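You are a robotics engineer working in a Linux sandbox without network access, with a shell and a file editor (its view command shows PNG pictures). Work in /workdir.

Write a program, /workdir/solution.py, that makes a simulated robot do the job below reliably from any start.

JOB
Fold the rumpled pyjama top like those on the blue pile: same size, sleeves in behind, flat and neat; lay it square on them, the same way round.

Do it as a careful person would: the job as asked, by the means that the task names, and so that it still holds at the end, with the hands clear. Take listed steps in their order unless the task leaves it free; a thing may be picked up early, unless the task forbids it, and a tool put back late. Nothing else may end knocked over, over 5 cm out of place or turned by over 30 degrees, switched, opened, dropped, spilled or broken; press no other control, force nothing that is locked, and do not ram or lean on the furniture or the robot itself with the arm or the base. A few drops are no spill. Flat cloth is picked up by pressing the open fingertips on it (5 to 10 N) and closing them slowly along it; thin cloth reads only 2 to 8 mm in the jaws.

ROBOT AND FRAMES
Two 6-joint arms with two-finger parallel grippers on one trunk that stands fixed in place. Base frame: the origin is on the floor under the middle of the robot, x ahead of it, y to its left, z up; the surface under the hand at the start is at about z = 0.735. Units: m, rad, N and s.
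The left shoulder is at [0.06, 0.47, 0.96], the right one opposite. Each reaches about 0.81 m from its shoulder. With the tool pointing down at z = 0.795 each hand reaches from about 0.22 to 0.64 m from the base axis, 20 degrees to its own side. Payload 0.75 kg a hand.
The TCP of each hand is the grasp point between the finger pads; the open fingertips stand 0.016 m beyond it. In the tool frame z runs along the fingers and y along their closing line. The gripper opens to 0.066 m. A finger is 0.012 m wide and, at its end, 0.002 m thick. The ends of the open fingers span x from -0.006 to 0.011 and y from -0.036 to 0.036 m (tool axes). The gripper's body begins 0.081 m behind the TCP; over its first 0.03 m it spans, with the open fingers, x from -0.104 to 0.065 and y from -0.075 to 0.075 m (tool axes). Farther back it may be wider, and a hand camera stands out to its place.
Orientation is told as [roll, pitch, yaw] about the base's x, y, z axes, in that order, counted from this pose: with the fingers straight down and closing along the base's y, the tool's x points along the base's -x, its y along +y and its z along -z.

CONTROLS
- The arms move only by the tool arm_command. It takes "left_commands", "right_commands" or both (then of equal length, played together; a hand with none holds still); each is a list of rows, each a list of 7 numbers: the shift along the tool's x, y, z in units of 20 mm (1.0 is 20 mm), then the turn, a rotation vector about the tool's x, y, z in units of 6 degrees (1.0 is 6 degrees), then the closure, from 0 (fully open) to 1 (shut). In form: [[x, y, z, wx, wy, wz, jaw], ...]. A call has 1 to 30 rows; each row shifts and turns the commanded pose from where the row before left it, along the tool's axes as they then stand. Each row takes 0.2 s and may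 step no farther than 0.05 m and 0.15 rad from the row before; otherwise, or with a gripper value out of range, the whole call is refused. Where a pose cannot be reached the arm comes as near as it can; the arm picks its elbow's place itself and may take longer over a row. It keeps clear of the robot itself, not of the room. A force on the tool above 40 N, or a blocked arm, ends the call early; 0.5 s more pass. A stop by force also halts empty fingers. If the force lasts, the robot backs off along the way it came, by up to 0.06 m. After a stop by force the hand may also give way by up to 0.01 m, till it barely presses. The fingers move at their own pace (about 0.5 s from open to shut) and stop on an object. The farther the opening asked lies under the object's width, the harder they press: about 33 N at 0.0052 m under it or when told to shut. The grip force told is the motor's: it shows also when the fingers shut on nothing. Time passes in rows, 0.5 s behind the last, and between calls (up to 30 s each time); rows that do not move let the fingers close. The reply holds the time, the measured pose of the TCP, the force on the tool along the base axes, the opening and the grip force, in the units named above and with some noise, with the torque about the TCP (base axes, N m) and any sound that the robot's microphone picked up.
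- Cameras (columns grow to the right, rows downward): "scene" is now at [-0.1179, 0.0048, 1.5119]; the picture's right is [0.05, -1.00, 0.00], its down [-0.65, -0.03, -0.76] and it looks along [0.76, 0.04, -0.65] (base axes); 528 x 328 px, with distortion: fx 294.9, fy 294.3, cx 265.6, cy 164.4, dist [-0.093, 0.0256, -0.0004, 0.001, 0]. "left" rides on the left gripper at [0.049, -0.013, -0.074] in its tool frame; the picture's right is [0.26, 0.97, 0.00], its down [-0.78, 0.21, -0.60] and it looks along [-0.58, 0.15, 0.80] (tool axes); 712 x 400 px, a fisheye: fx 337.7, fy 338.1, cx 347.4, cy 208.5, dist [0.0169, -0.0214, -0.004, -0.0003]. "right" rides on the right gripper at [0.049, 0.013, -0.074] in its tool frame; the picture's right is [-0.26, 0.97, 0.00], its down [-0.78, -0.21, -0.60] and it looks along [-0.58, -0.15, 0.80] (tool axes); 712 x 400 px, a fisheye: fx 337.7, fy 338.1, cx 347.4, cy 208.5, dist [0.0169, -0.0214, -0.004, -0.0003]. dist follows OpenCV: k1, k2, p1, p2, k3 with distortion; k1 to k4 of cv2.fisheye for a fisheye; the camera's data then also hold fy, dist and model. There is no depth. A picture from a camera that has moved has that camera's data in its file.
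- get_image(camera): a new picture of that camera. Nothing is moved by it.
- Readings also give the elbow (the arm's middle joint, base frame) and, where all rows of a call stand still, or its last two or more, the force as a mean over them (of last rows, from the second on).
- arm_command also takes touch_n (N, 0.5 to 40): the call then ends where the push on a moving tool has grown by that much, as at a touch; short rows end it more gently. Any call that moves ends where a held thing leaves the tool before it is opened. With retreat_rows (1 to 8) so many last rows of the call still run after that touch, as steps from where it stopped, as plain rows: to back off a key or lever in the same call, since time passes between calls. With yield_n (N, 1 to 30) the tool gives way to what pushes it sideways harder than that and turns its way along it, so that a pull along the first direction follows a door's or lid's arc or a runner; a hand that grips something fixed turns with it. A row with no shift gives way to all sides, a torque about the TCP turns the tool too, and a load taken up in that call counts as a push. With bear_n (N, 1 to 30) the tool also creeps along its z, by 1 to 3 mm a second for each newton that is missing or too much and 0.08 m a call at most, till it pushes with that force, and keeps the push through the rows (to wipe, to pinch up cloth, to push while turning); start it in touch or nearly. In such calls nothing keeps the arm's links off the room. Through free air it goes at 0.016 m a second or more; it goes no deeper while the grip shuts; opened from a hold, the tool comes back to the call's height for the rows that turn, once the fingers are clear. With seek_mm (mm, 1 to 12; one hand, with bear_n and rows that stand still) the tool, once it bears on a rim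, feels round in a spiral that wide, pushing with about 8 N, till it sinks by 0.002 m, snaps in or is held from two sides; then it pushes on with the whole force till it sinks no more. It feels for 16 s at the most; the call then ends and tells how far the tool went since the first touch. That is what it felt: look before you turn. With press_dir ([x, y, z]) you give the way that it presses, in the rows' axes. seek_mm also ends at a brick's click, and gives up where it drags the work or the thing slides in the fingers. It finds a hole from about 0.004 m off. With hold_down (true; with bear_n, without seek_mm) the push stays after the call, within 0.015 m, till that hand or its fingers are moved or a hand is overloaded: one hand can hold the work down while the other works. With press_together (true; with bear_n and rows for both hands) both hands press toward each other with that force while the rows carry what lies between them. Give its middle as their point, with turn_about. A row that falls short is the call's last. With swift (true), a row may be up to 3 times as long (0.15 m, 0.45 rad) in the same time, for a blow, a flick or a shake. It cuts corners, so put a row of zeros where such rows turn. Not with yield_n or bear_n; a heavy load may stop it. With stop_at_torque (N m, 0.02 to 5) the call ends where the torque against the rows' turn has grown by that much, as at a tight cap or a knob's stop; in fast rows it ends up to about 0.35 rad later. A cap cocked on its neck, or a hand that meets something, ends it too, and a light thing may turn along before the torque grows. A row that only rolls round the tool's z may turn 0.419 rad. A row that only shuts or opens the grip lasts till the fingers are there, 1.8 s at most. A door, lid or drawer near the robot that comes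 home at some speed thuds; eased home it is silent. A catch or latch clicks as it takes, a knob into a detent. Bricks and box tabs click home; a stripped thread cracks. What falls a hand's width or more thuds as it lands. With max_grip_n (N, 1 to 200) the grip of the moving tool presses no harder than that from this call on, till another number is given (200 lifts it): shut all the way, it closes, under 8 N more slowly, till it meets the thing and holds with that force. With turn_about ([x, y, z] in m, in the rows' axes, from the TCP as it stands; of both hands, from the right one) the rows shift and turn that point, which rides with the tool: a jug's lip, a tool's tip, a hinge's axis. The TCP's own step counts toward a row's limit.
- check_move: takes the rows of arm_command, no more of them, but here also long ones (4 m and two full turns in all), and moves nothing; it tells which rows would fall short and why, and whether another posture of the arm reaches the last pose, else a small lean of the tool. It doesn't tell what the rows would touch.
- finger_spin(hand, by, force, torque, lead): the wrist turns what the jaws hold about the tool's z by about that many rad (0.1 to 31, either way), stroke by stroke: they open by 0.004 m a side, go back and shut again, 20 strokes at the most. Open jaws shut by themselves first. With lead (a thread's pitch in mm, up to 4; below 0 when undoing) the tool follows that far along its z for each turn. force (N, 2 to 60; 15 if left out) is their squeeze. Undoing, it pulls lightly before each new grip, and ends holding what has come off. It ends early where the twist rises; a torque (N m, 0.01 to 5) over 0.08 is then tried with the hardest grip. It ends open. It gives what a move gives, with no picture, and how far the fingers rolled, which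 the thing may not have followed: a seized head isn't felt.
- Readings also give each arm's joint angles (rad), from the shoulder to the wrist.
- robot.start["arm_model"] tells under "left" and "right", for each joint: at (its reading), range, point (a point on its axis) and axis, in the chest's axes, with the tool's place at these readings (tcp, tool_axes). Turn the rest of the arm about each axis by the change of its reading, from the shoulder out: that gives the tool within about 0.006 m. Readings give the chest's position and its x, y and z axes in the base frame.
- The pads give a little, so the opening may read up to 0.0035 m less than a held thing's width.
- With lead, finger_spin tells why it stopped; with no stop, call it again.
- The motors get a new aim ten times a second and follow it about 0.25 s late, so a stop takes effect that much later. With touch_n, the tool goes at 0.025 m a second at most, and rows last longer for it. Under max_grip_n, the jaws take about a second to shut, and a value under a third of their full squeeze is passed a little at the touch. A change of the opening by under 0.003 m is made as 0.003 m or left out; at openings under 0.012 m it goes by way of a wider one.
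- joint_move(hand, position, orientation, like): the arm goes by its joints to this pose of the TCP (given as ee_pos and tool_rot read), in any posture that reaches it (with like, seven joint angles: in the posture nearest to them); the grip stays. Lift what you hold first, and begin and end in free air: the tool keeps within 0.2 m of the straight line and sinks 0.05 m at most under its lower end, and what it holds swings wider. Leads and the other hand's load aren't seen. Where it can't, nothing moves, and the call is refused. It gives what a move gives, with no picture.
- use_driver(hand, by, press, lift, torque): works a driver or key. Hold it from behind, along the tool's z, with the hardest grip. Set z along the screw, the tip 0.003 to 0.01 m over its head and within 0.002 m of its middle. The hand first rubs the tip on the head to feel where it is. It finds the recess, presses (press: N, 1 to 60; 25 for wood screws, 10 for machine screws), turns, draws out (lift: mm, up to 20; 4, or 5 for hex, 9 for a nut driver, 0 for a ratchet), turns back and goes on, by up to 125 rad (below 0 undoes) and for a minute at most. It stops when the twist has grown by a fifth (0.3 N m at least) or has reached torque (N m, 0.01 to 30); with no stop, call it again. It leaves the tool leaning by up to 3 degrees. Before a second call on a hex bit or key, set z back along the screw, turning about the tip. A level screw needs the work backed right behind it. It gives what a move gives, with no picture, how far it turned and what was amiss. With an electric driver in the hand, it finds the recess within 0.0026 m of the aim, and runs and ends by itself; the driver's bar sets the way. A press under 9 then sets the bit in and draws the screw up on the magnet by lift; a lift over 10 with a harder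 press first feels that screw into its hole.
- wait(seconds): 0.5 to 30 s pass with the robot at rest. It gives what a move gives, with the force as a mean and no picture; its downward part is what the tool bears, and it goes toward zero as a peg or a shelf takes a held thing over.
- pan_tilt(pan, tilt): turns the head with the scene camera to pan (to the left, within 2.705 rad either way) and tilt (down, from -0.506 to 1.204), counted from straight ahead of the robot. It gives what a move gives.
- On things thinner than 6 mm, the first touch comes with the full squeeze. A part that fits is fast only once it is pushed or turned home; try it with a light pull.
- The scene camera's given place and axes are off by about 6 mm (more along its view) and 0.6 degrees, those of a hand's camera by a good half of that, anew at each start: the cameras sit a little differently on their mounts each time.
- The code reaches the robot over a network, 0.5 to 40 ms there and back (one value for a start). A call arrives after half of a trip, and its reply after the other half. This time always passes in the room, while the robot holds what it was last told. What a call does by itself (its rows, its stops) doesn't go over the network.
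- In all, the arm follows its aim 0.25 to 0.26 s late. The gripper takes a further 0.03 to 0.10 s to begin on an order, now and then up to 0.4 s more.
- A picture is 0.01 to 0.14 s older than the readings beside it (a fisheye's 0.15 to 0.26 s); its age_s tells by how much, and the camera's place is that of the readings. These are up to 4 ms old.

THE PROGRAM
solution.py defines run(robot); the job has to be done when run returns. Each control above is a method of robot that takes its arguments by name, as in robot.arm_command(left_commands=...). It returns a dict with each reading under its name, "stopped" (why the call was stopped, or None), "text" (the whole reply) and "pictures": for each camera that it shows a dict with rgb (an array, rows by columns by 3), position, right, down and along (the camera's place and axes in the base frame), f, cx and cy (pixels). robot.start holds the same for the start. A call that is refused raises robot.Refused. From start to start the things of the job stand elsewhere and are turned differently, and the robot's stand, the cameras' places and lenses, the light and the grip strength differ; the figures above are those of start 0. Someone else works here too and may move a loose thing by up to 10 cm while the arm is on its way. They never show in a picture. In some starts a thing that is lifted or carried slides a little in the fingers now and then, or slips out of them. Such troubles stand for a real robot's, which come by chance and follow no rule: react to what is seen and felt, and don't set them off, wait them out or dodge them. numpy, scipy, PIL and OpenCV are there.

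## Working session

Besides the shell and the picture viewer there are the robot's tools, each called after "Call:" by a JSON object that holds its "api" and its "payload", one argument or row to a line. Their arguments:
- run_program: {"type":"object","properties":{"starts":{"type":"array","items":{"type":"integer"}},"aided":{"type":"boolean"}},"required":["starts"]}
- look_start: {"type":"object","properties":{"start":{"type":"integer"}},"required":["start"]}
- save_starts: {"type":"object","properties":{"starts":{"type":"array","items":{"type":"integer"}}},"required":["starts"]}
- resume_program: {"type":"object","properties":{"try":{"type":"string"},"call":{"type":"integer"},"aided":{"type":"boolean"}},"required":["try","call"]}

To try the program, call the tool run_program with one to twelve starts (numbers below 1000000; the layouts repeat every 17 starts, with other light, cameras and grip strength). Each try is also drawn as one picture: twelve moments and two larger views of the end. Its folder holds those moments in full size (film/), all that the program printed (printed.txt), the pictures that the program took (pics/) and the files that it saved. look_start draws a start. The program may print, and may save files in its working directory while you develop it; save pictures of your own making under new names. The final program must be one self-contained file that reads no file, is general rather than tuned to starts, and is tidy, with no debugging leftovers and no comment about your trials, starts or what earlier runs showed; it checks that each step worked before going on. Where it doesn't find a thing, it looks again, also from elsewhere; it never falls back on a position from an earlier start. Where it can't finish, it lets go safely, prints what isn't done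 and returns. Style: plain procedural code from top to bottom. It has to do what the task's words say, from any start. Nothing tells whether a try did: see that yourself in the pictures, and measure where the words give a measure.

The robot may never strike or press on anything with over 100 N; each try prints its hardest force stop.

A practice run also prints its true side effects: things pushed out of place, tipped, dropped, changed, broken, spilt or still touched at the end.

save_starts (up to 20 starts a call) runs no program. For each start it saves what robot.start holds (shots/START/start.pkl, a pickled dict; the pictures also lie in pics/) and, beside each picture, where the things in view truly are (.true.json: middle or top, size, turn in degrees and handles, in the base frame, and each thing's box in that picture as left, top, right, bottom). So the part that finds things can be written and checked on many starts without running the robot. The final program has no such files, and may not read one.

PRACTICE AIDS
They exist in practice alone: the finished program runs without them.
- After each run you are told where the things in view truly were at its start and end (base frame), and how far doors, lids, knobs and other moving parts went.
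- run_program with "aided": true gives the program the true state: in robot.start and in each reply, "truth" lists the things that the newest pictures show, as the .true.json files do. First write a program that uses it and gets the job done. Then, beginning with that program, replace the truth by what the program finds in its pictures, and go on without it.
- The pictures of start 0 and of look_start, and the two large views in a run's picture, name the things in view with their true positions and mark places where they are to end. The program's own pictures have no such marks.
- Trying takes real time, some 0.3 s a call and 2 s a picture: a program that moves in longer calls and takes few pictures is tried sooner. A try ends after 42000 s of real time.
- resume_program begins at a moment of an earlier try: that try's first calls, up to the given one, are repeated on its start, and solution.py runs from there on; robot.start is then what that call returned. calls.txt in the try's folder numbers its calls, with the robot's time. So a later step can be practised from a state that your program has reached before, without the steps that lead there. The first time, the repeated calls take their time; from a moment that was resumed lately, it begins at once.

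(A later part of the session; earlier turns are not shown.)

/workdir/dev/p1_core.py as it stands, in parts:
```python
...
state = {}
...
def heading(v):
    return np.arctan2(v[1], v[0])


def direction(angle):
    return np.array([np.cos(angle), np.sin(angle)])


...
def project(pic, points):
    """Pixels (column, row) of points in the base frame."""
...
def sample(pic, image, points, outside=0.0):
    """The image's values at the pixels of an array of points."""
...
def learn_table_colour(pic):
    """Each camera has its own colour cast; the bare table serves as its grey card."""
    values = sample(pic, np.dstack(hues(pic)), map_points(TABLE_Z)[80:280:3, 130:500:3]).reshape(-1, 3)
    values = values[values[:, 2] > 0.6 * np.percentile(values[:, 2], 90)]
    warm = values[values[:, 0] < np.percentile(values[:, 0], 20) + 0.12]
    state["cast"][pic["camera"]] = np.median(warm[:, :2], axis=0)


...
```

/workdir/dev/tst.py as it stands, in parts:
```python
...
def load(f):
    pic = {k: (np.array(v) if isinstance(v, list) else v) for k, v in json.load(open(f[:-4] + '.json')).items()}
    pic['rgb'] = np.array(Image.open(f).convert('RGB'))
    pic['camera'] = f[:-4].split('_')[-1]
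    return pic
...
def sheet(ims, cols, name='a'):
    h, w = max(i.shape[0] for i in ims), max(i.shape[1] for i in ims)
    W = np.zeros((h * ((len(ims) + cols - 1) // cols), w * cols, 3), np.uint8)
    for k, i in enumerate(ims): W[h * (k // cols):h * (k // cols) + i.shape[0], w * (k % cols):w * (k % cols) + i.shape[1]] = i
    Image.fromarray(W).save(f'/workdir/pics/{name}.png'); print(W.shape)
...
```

View /workdir/start0/pics/000_scene.png

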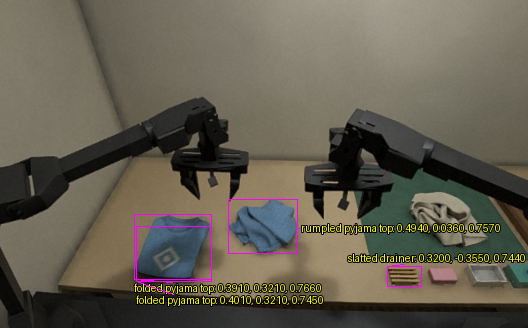

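```bash
cd /workdir; ls runs; ls runs/010_start8 runs/010_start8/pics runs/010_start8/film; cut -c1-220 runs/010_start4/log.txt | head -60; python3 -c "
import pickle,json
st=pickle.load(open('shots/0/start.pkl','rb'))
print(json.dumps(st['arm_model']['left']))
print(json.dumps(st['arm_model']['right']))
"; cat shots/0/pics/000_scene.true.json | python3 -c "
import json,sys
for t in json.load(sys.stdin) if True else []:
    print(t if 'py' in str(t) else '')
"
```

```text
002_start1
003_start0
004_start0
005_start0
006_start0
007_start0
008_start0
009_start0
009_start1
009_start2
009_start3
009_start4
009_start5
010_start0
010_start1
010_start10
010_start11
010_start2
010_start3
010_start4
010_start5
010_start6
010_start7
010_start8
010_start9
runs/010_start8:
calls.txt
film
film.png
log.txt
pics
printed.txt
solution.py
state.pkl

runs/010_start8/film:
00_0s.png
01_4s.png
02_18s.png
03_18s.png
04_28s.png
05_36s.png
06_42s.png
07_48s.png
08_49s.png
09_50s.png
10_55s.png
11_55s.png

runs/010_start8/pics:
000_left.json
000_left.png
000_right.json
000_right.png
000_scene.json
000_scene.png
003_scene.json
003_scene.png
011_scene.json
011_scene.png
013_right.json
013_right.png
016_right.json
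016_right.png
018_right.json
018_right.png
020_right.json
020_right.png
028_scene.json
028_scene.png
030_left.json
030_left.png
032_left.json
032_left.png
034_left.json
034_left.png
037_left.json
037_left.png
042_scene.json
042_scene.png
044_scene.json
044_scene.png
046_scene.json
046_scene.png
052_scene.json
052_scene.png
   2.8     2   #1 11  l[0.241 0.498 1.029] e[ 2. -2. -1.] F[8. 1. 4.] w66.0 r[ 0.242 -0.497  1.032] e[2. 3. 2.] F[ 9. -2.  5.] w66.0
   4.0     3   #3 pic ['003_scene'] [[0.445, 0.025, 0.738], [0.507, 0.03, 0.737], [0.506, -0.044, 0.736], [0.506, 0.149, 0.737]] [0.557, 0.04, 0.737] 0.22
   4.0     3 < find_front_edge (<pic>) -> 0.298
   4.0     4 < find_pile (<pic>) -> {score:1.231, centre:[0.448 0.372], angle:-0.262}
   8.0     7   #4 15  l[0.492 0.026 0.83 ] e[ 4. -2.  8.] F[ 4. -3.  4.] w66.0
   9.0    23   #5 2  l[0.491 0.026 0.781] e[ 3. -2.  9.] F[ 3. -4.  4.] w66.0
  12.3   131   #6 4  l[0.489 0.027 0.773] e[ 1. -1.  1.] F[ 8. -9.  3.] w6.8
  16.4   245   #7 18  l[0.417 0.031 1.429] e[-3.  1. -1.] F[ -9.  13. -14.] w6.8
  16.4   245 < pick_heap () -> left
  17.6   287   #9 pic ['011_scene'] [[0.42, 0.0, 1.234], [0.449, -0.027, 1.363], [0.421, -0.068, 1.336], [0.459, -0.018, 1.171]] [0.489, -0.008, 1.307] 0.11
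  17.6   287 < hanging_bottom (left) -> 1.214
  20.6   378   #10 12  r[ 0.257 -0.077  1.236] e[-3. -6.  2.] F[ -1. -12.  -8.] w66.0
  20.6   380   #11 pic ['013_right'] [[0.418, 0.0, 1.234], [0.448, -0.027, 1.363], [0.42, -0.068, 1.336], [0.455, -0.018, 1.171]] [0.487, -0.008, 1.307] 0.11
  23.2   460   #12 10  r[ 0.388 -0.175  1.236] e[-4. -5.  1.] F[-11.  -3.  -8.] w66.0
  23.2   462   #13 pic ['016_right'] [[0.418, 0.0, 1.234], [0.448, -0.027, 1.363], [0.42, -0.068, 1.336], [0.455, -0.018, 1.171]] [0.487, -0.008, 1.307] 0.11
  24.9   512   #14 6  r[ 0.317 -0.135  1.231] e[ 2.  1. -3.] F[8. 8. 8.] w66.0
  24.9   513   #15 pic ['018_right'] [[0.418, -0.001, 1.234], [0.448, -0.027, 1.363], [0.42, -0.068, 1.336], [0.455, -0.018, 1.171]] [0.487, -0.008, 1.307] 0.11
  24.9   513 < lowest_point ((<pic>, <pic>, <pic>), [0.43  0.015 1.433], 1.214) -> [0.499 0.041 1.178]
  26.8   567   #16 6  r[ 0.462 -0.005  1.189] e[-0. -3.  4.] F[-12. -12.  -8.] w66.0
  26.8   568   #17 pic ['020_right'] [[0.419, 0.0, 1.234], [0.449, -0.027, 1.363], [0.421, -0.068, 1.336], [0.457, -0.018, 1.171]] [0.488, -0.008, 1.307] 0.11
  26.8   568 < refine_tip (<pic>, [0.499 0.041 1.178]) -> [0.494 0.045 1.187]
  28.4   616   #18 5  r[0.497 0.047 1.227] e[-0. -4.  3.] F[-16. -21. -14.] w66.0
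  30.6   686   #19 3  r[0.497 0.049 1.227] e[-0. -2.  3.] F[2. 2. 4.] w0.0
  32.3   737   #20 6  r[ 0.407 -0.052  1.215] e[ 3.  5. -6.] F[ 9. 13.  6.] w66.0
  32.3   738   #21 pic ['025_scene'] [[0.409, -0.001, 1.23], [0.455, -0.016, 1.362], [0.402, -0.056, 1.331], [0.448, -0.008, 1.16]] [0.487, 0.029, 1.29] 0.11
  32.3   738 < hanging_bottom (left) -> 1.182
  33.9   779   #22 5  r[ 0.26  -0.067  1.201] e[-1.  4. -1.] F[ 2. 11.  6.] w66.0
  33.9   781   #23 pic ['027_right'] [[0.412, 0.0, 1.229], [0.455, -0.015, 1.362], [0.403, -0.056, 1.33], [0.461, -0.005, 1.159]] [0.49, 0.032, 1.291] 0.11
  36.6   851   #24 10  r[ 0.388 -0.174  1.206] e[-4. -3.  3.] F[-11.  -2.  -8.] w66.0
  36.6   853   #25 pic ['029_right'] [[0.412, 0.0, 1.23], [0.455, -0.015, 1.362], [0.403, -0.056, 1.33], [0.46, -0.006, 1.16]] [0.49, 0.032, 1.291] 0.11
  38.4   899   #26 6  r[ 0.318 -0.136  1.2  ] e[ 4.  0. -2.] F[7. 9. 7.] w66.0
  38.4   901   #27 pic ['032_right'] [[0.412, 0.0, 1.23], [0.455, -0.015, 1.362], [0.403, -0.056, 1.33], [0.46, -0.006, 1.16]] [0.49, 0.032, 1.291] 0.11
  38.4   902 < lowest_point ((<pic>, <pic>, <pic>), [0.43  0.015 1.433], 1.182) -> [0.501 0.062 1.174]
  40.3   953   #28 6  r[0.459 0.019 1.186] e[-5.  0.  5.] F[-12. -15.  -8.] w66.0
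  40.3   955   #29 pic ['034_right'] [[0.412, 0.0, 1.23], [0.455, -0.015, 1.362], [0.403, -0.056, 1.33], [0.46, -0.006, 1.159]] [0.49, 0.032, 1.291] 0.11
  40.3   955 < refine_tip (<pic>, [0.501 0.062 1.174]) -> [0.505 0.057 1.168]
  42.0   996   #30 5  r[0.511 0.061 1.21 ] e[-2.  0.  5.] F[-18. -22. -14.] w66.0
  43.5  1034   #31 3  r[0.511 0.061 1.211] e[-2.  1.  6.] F[7. 8. 8.] w0.0
  45.2  1069   #32 6  r[ 0.426 -0.044  1.195] e[ 4.  6. -8.] F[ 8. 13.  8.] w65.6
  45.2  1070   #33 pic ['039_scene'] [[0.42, -0.007, 1.23], [0.457, -0.019, 1.362], [0.405, -0.057, 1.331], [0.467, 0.003, 1.158]] [0.49, 0.049, 1.289] 0.12
  45.2  1071 < hanging_bottom (left) -> 1.206
  46.9  1099   #34 5  r[ 0.258 -0.068  1.219] e[-2.  3. -7.] F[ 2.  0. -6.] w65.6
  46.9  1100   #35 pic ['041_right'] [[0.42, -0.004, 1.229], [0.457, -0.018, 1.362], [0.403, -0.057, 1.331], [0.478, 0.001, 1.159]] [0.491, 0.048, 1.289] 0.11
  49.5  1144   #36 10  r[ 0.39  -0.174  1.229] e[-2. -3.  2.] F[-12.  -3.  -8.] w65.6
  49.5  1145   #37 pic ['043_right'] [[0.42, -0.005, 1.23], [0.456, -0.018, 1.362], [0.402, -0.057, 1.331], [0.477, -0.001, 1.159]] [0.492, 0.047, 1.289] 0.11
  51.2  1174   #38 6  r[ 0.317 -0.135  1.224] e[ 2.  1. -2.] F[8. 8. 8.] w65.6
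  51.2  1175   #39 pic ['046_right'] [[0.42, -0.005, 1.23], [0.456, -0.018, 1.362], [0.402, -0.057, 1.331], [0.477, -0.001, 1.159]] [0.492, 0.047, 1.289] 0.11
  51.2  1175 < lowest_point ((<pic>, <pic>, <pic>), [0.429 0.015 1.433], 1.206) -> [0.525 0.073 1.17 ]
  53.3  1210   #40 7  r[0.485 0.028 1.183] e[-3. -2.  5.] F[-13. -16.  -9.] w65.6
  53.3  1211   #41 pic ['048_right'] [[0.423, -0.002, 1.229], [0.456, -0.018, 1.362], [0.402, -0.056, 1.331], [0.483, 0.003, 1.16]] [0.493, 0.047, 1.29] 0.11
  53.3  1211 < refine_tip (<pic>, [0.525 0.073 1.17 ]) -> [0.528 0.07  1.173]
  54.9  1241   #42 5  r[0.53  0.074 1.211] e[-2. -1.  0.] F[-17. -18. -10.] w65.6
  61.2  1345   #43 3  r[0.531 0.073 1.215] e[-1. -1.  5.] F[-13. -15.  -2.] w1.2
  61.2  1345 < take_lowest (left) -> 0.247
  63.0  1379   #44 5  l[0.434 0.098 1.26 ] e[  4.  -8. -10.] F[ 10. -10.   5.] w6.8 r[ 0.435 -0.101  1.264] e[ 5.  4. -6.] F[8. 9. 3.] w0.0
  65.1  1412   #45 2  l[0.433 0.1   1.259] e[  4.  -5. -11.] F[ 4. -5. -1.] w65.8
  67.8  1428   #46 10  l[0.326 0.205 1.159] e[-1. -2. -1.] F[ 5. -5.  5.] w65.8 r[ 0.417 -0.035  1.435] e[-3. -5.  5.] F[-12. -15. -19.] w0.0
  67.8  1428 < take_lowest (right) -> None
{"at": [0.89047, 0.21398, 0.0, 1.29381, 0.00035, 1.64864, 0.8882], "range": [[-3.05433, 3.05433], [-1.81514, 1.22173], [0.0, 0.0], [0.03491, 3.10669], [-3.05433, 3.05433], [-1.8326, 2.19911], [-3.05433, 3.05433]], "point": [[0.06, 0.47, -0.0481], [0.06, 0.47, 0.0], [0.06, 0.47, 0.0], [0.1367, 0.3752, 0.2805], [0.2623, 0.2201, 0.2931], [0.3251, 0.1425, 0.2994], [0.324, 0.1437, 0.1946]], "axis": [[0.0, 0.0, -1.0], [0.7773, 0.6291, 0.0], [0.0, 0.0, 0.0], [0.7773, 0.6291, 0.0], [-0.6279, 0.7758, -0.0629], [0.7773, 0.6291, -0.0003], [0.0096, -0.0114, 0.9999]], "slides": [false, false, false, false, false,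 false, false], "tcp": [0.3232, 0.1448, 0.0996], "tool_axes": [[-1.0, 0.0013, 0.0088], [0.0014, 0.9999, 0.0114], [-0.0088, 0.0114, -0.9999]]}
{"at": [1.04283, 0.16808, 0.0, 1.28875, 0.00209, 1.69768, 1.04179], "range": [[-3.05433, 3.05433], [-1.81514, 1.22173], [0.0, 0.0], [0.03491, 3.10669], [-3.05433, 3.05433], [-1.8326, 2.19911], [-3.05433, 3.05433]], "point": [[0.06, -0.47, -0.048], [0.06, -0.47, 0.0], [0.06, -0.47, 0.0], [0.1149, -0.3759, 0.2858], [0.215, -0.2043, 0.3086], [0.265, -0.1185, 0.3199], [0.2641, -0.1195, 0.2152]], "axis": [[0.0, 0.0, 1.0], [-0.8638, 0.5038, 0.0], [0.0, 0.0, 0.0], [-0.8638, 0.5038, 0.0], [0.5005, 0.8582, 0.1137], [-0.864, 0.5036, 0.0022], [-0.0083, -0.01, -0.9999]], "slides": [false, false, false, false, false, false, false], "tcp": [0.2634, -0.1205, 0.1202], "tool_axes": [[-1.0, -0.0004, 0.0075], [-0.0005, 1.0, -0.01], [-0.0075, -0.01, -0.9999]]}
```

```bash
cd /workdir/dev; cat > /tmp/h.py <<'E'
exec(open('/workdir/dev/tst.py').read())
ims=[]
for s in range(12):
    f=f'/workdir/runs/010_start{s}/pics/003_scene.png'
    pic=load(f)
    line=[l for l in open(f'/workdir/runs/010_start{s}/log.txt') if '003_scene' in l][0]
    import re
    a=line.split("']")[1]
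    nums=np.array([float(x) for x in re.findall(r'-?\d+\.?\d*',a)])
    C=nums[:15].reshape(5,3)
    c=C[:4].mean(0)
    ang=heading(C[3]-C[2])
    g=np.stack(np.meshgrid(np.arange(-0.16,0.16,0.0008),np.arange(-0.16,0.16,0.0008),indexing='ij'),-1)
    P=c[:2]-g[...,1:2]*direction(ang)-g[...,0:1]*direction(ang-np.pi/2)
    P=np.dstack([P,np.full(P.shape[:2],0.745)])
    im=np.clip(sample(pic,pic['rgb'],P)*1.5,0,255).astype(np.uint8)
    for k,q in enumerate(C):
        d=q[:2]-c[:2]
        col=int((0.16-d@direction(ang))/0.0008); row=int((0.16-d@direction(ang-np.pi/2))/0.0008)
        cv2.circle(im,(col,row),4,[(255,0,0),(255,128,0),(0,255,0),(255,255,0),(255,0,255)][k],-1)
    cv2.putText(im,f'{s} {np.degrees(ang):.0f}',(5,20),0,0.6,(255,255,255))
    ims.append(im)
sheet(ims,4)
E
python3 /tmp/h.py; python3 -c "
import json
for t in json.load(open('/workdir/shots/0/pics/000_scene.true.json')):
    print(t)
" | cut -c1-700
```

```text
(1200, 1600, 3)
time_s
things
```

View /workdir/pics/a.png

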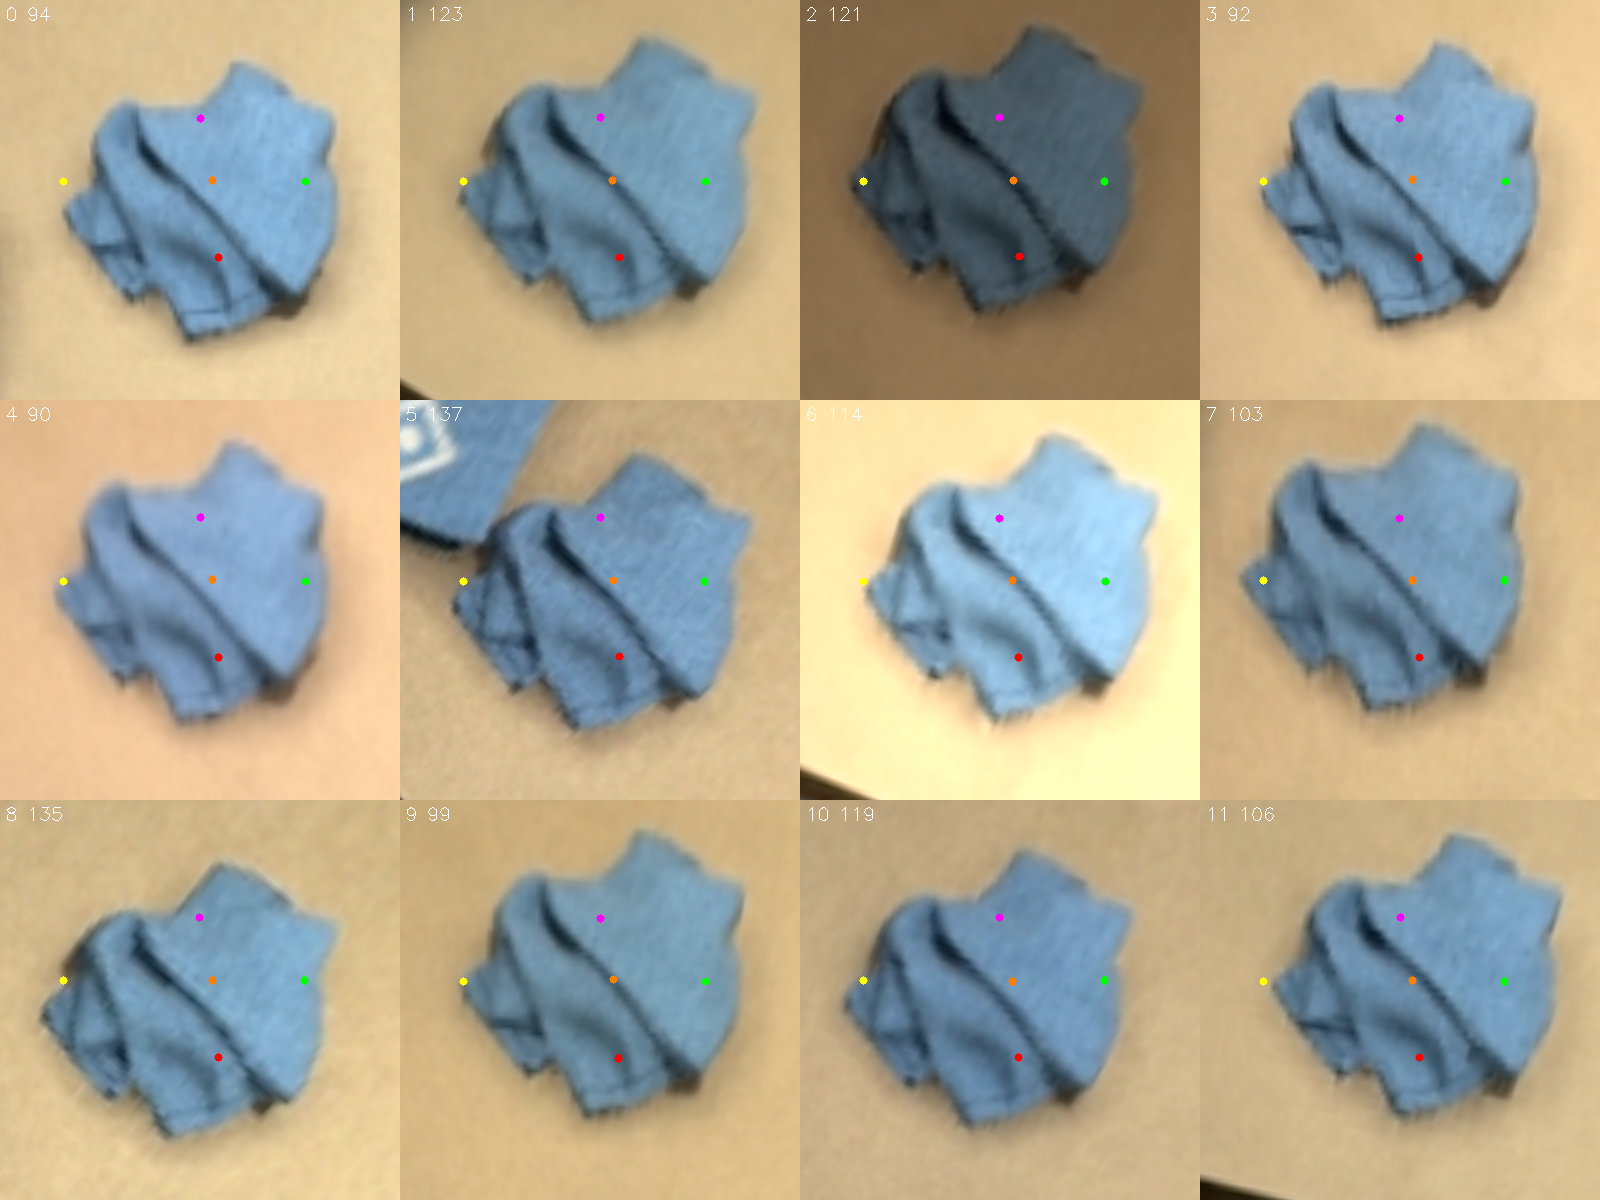

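```bash
cd /workdir/dev; cat >> tst.py <<'E'
import re, os
def pics_of(run):
    """[(name, truth 5x3 or None)] from a run's log"""
    out = []
    for l in open(run + '/log.txt'):
        m = re.search(r"pic \['(\w+)'\](.*)", l)
        if m:
            nums = [float(x) for x in re.findall(r'-?\d+\.?\d*', m.group(2))]
            out.append((m.group(1), np.array(nums[:15]).reshape(5, 3) if len(nums) >= 15 else None))
    return out
def setup_run(run):
    state['cast'] = {}
    for c in ('scene', 'left', 'right'): learn_table_colour(load(f'{run}/pics/000_{c}.png'))
COL = [(255,0,0),(255,128,0),(0,255,0),(255,255,0),(255,0,255)]
def marked(pic, T, gain=1.0):
    im = np.clip(pic['rgb'] * gain, 0, 255).astype(np.uint8).copy()
    if T is not None:
        for k, q in enumerate(project(pic, T)): cv2.circle(im, tuple(int(v) for v in q), 2 if pic['camera'] == 'scene' else 5, COL[k], -1)
    return im
E
cat > /tmp/h.py <<'E'
exec(open('/workdir/dev/tst.py').read())
ims=[]
for s in [0,1,2,3,4,5,6,7]:
    run=f'/workdir/runs/010_start{s}'
    L=pics_of(run)
    sc=[i for i,(n,T) in enumerate(L) if 'scene' in n]
    for i in sc[1:3]:
        if i+3>=len(L): continue
        n,T=L[i]; p=load(f'{run}/pics/{n}.png')
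        a=marked(p,T,1.3)[0:328,190:340]
        n,T=L[i+3]; p=load(f'{run}/pics/{n}.png')
        b=marked(p,T,1.6)[::-1,::-1][:,200:520]
        b=cv2.resize(b,None,fx=0.82,fy=0.82)
        im=np.hstack([a,b[:328]]).copy()
        cv2.putText(im,f'{s} {n}',(5,20),0,0.6,(255,255,255))
        ims.append(im)
sheet(ims,4)
E
python3 /tmp/h.py
```

```text
(1312, 1648, 3)
```

View /workdir/pics/a.png

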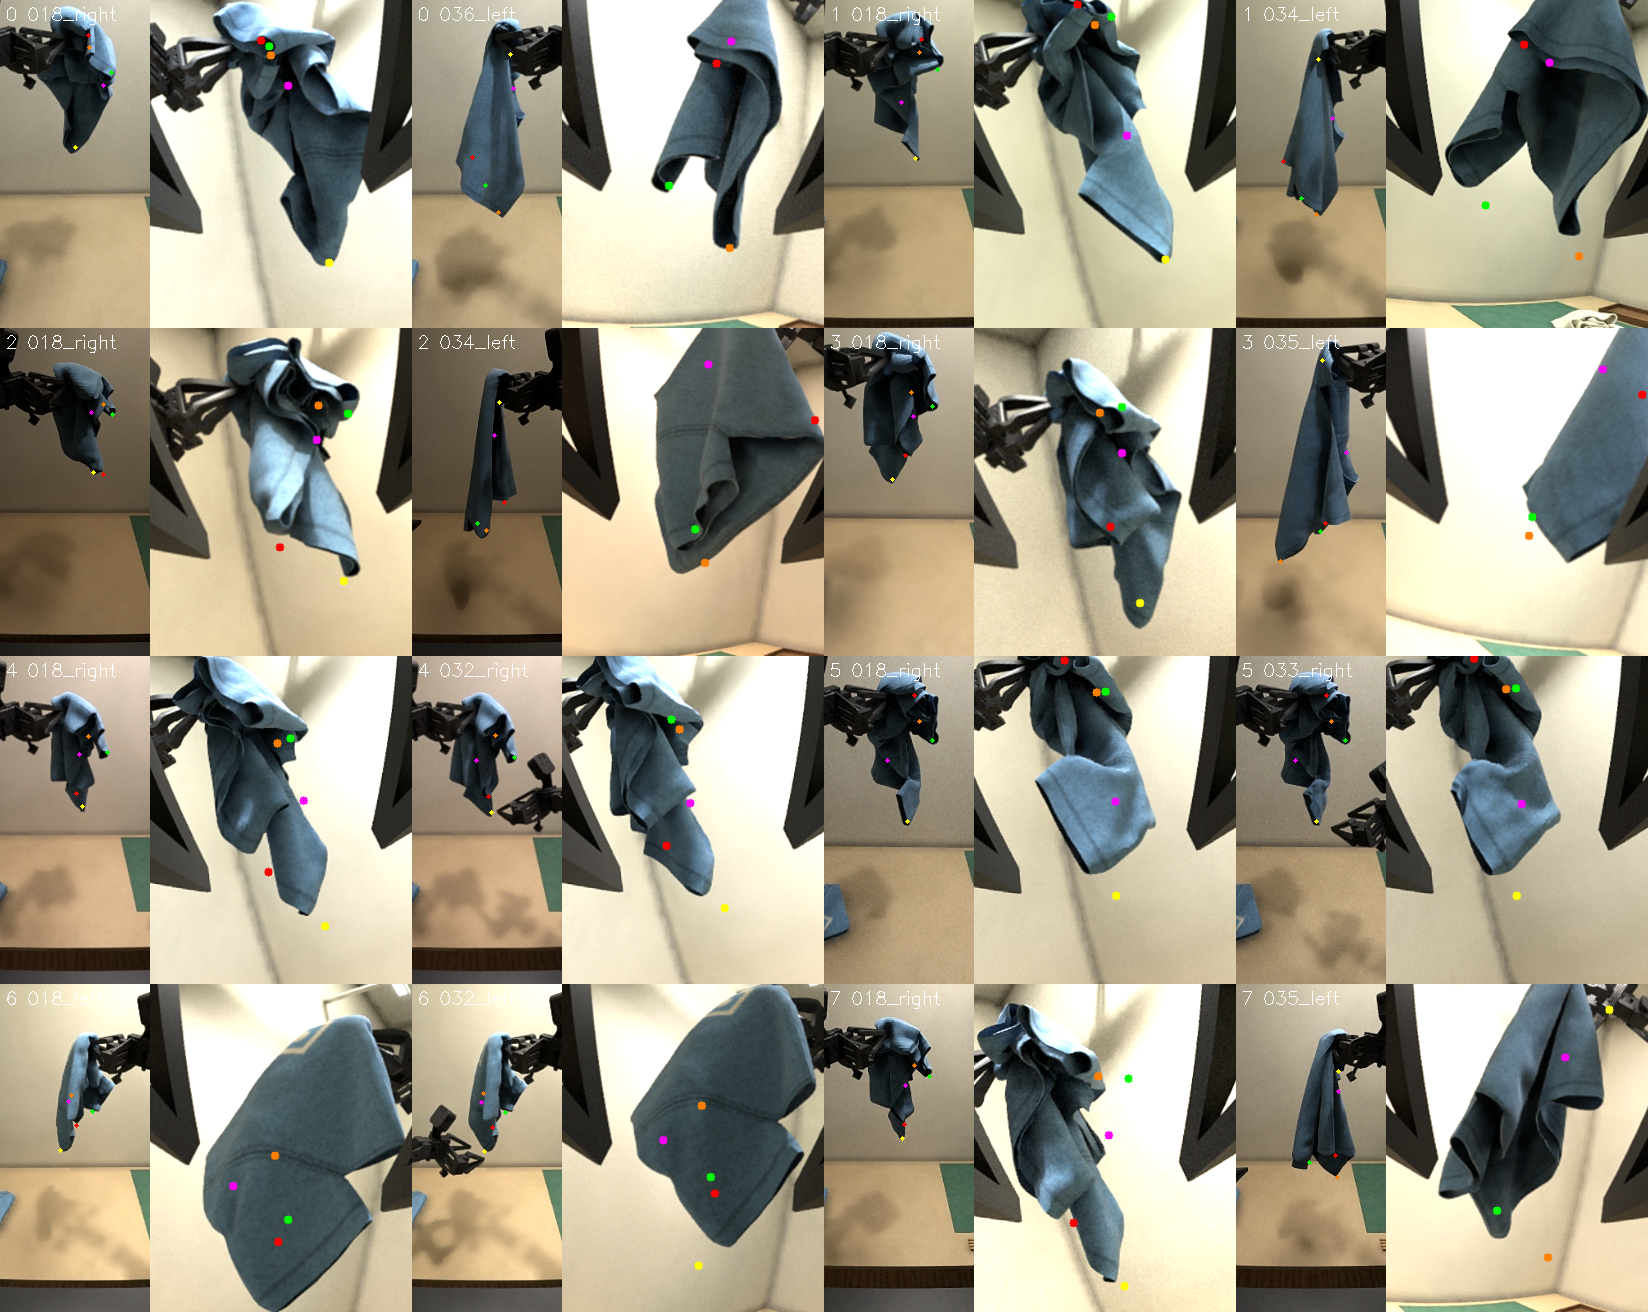

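```bash
cd /workdir; cat runs/010_start*/log.txt | grep '!!' | sed 's/.*!!//' | cut -c1-330 | sed 's/[0-9]\+\.[0-9]\+/N/g; s/[0-9]\+/N/g' | sort | uniq -c | sort -rn | head -12; grep -n "def pinch" -A32 dev/base1.py; python3 -c "
import json
for t in json.load(open('/workdir/shots/0/pics/000_scene.true.json'))['things']:
    if 'py' in t['name']: print(t)
" | cut -c1-700
```

```text
     56  left hand out of reach, approached as far as the arm can: row N (row N: joint N, N at its end (N is at the shoulder); short by N m and N rad)
     13  right hand out of reach, approached as far as the arm can: row N (row N: joint N, N at its end (N is at the shoulder); short by N m and N rad)
     11  right hand out of reach, approached as far as the arm can: row N (row N: joint N at its end (N is at the shoulder); short by N m and N rad)
      4  left hand out of reach, approached as far as the arm can: row N (row N: the arm can't take that pose from this posture; short by N m and N rad)
      3  left hand out of reach, approached as far as the arm can: row N (row N: joint N at its end (N is at the shoulder); short by N m and N rad)
      1  stopped in row N (left hand): the force on the tool passed its limit at N N (the readings are from after the stop); the commanded pose is now the measured one
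149:def pinch(goals, opening=0.05, force=7, n=6, hover=0.05):
150-    """goals: hand -> (xy, R)"""
151-    j = 1 - opening / 0.066
152-    P = {}
153-    for h, (xy, R) in goals.items():
154-        P[h] = np.array([xy[0], xy[1], 0.735]) - R @ np.array([0.0025, 0, 0.016]) * [1, 1, 0] + [0, 0, tipz(R)]
155-    go(**{h: (P[h] + [0, 0, hover], goals[h][1], j) for h in goals}, step=0.049)
156-    go(**{h: (P[h] + [0, 0, 0.012], goals[h][1], j) for h in goals}, step=0.02)
157-    R = list(goals.values())[0][1]
158-    d = [float(v) for v in R.T @ [0, 0, -1]]
159-    cmd('bear', **{h + '_commands': [[0, 0, 0, 0, 0, 0, j]] * 4 for h in goals}, bear_n=force, press_dir=d)
160-    look(*goals)
161-    cmd('close', **{h + '_commands': [[0, 0, 0, 0, 0, 0, j + (1 - j) * (i + 1) / n] for i in range(n)] for h in goals}, bear_n=force, press_dir=d)
162-    sync(*goals)
163-    look(*goals)
{'name': 'rumpled pyjama top', 'centre': [0.494, 0.036, 0.757], 'corners': [[0.384, 0.057, 0.75], [0.465, -0.055, 0.751], [0.605, 0.029, 0.745], [0.482, 0.164, 0.74]], 'top_z': 0.8, 'own_corners': [[0.439, 0.031, 0.738], [0.5, 0.04, 0.737], [0.504, -0.034, 0.736], [0.492, 0.159, 0.737]], 'lies_open': 0.22, 'neck': [0.549, 0.053, 0.737], 'box': [228, 199, 297, 253]}
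{'name': 'folded pyjama top', 'centre': [0.391, 0.321, 0.766], 'size': [0.189, 0.229, 0.021], 'yaw': -93.0, 'tilt': 0, 'foot_top_z': [0.756, 0.777], 'box': [134, 214, 211, 279]}
{'name': 'folded pyjama top', 'centre': [0.401, 0.321, 0.745], 'size': [0.189, 0.229, 0.021], 'yaw': -95.0, 'tilt': 0, 'foot_top_z': [0.733, 0.757], 'box': [136, 226, 211, 281]}
```

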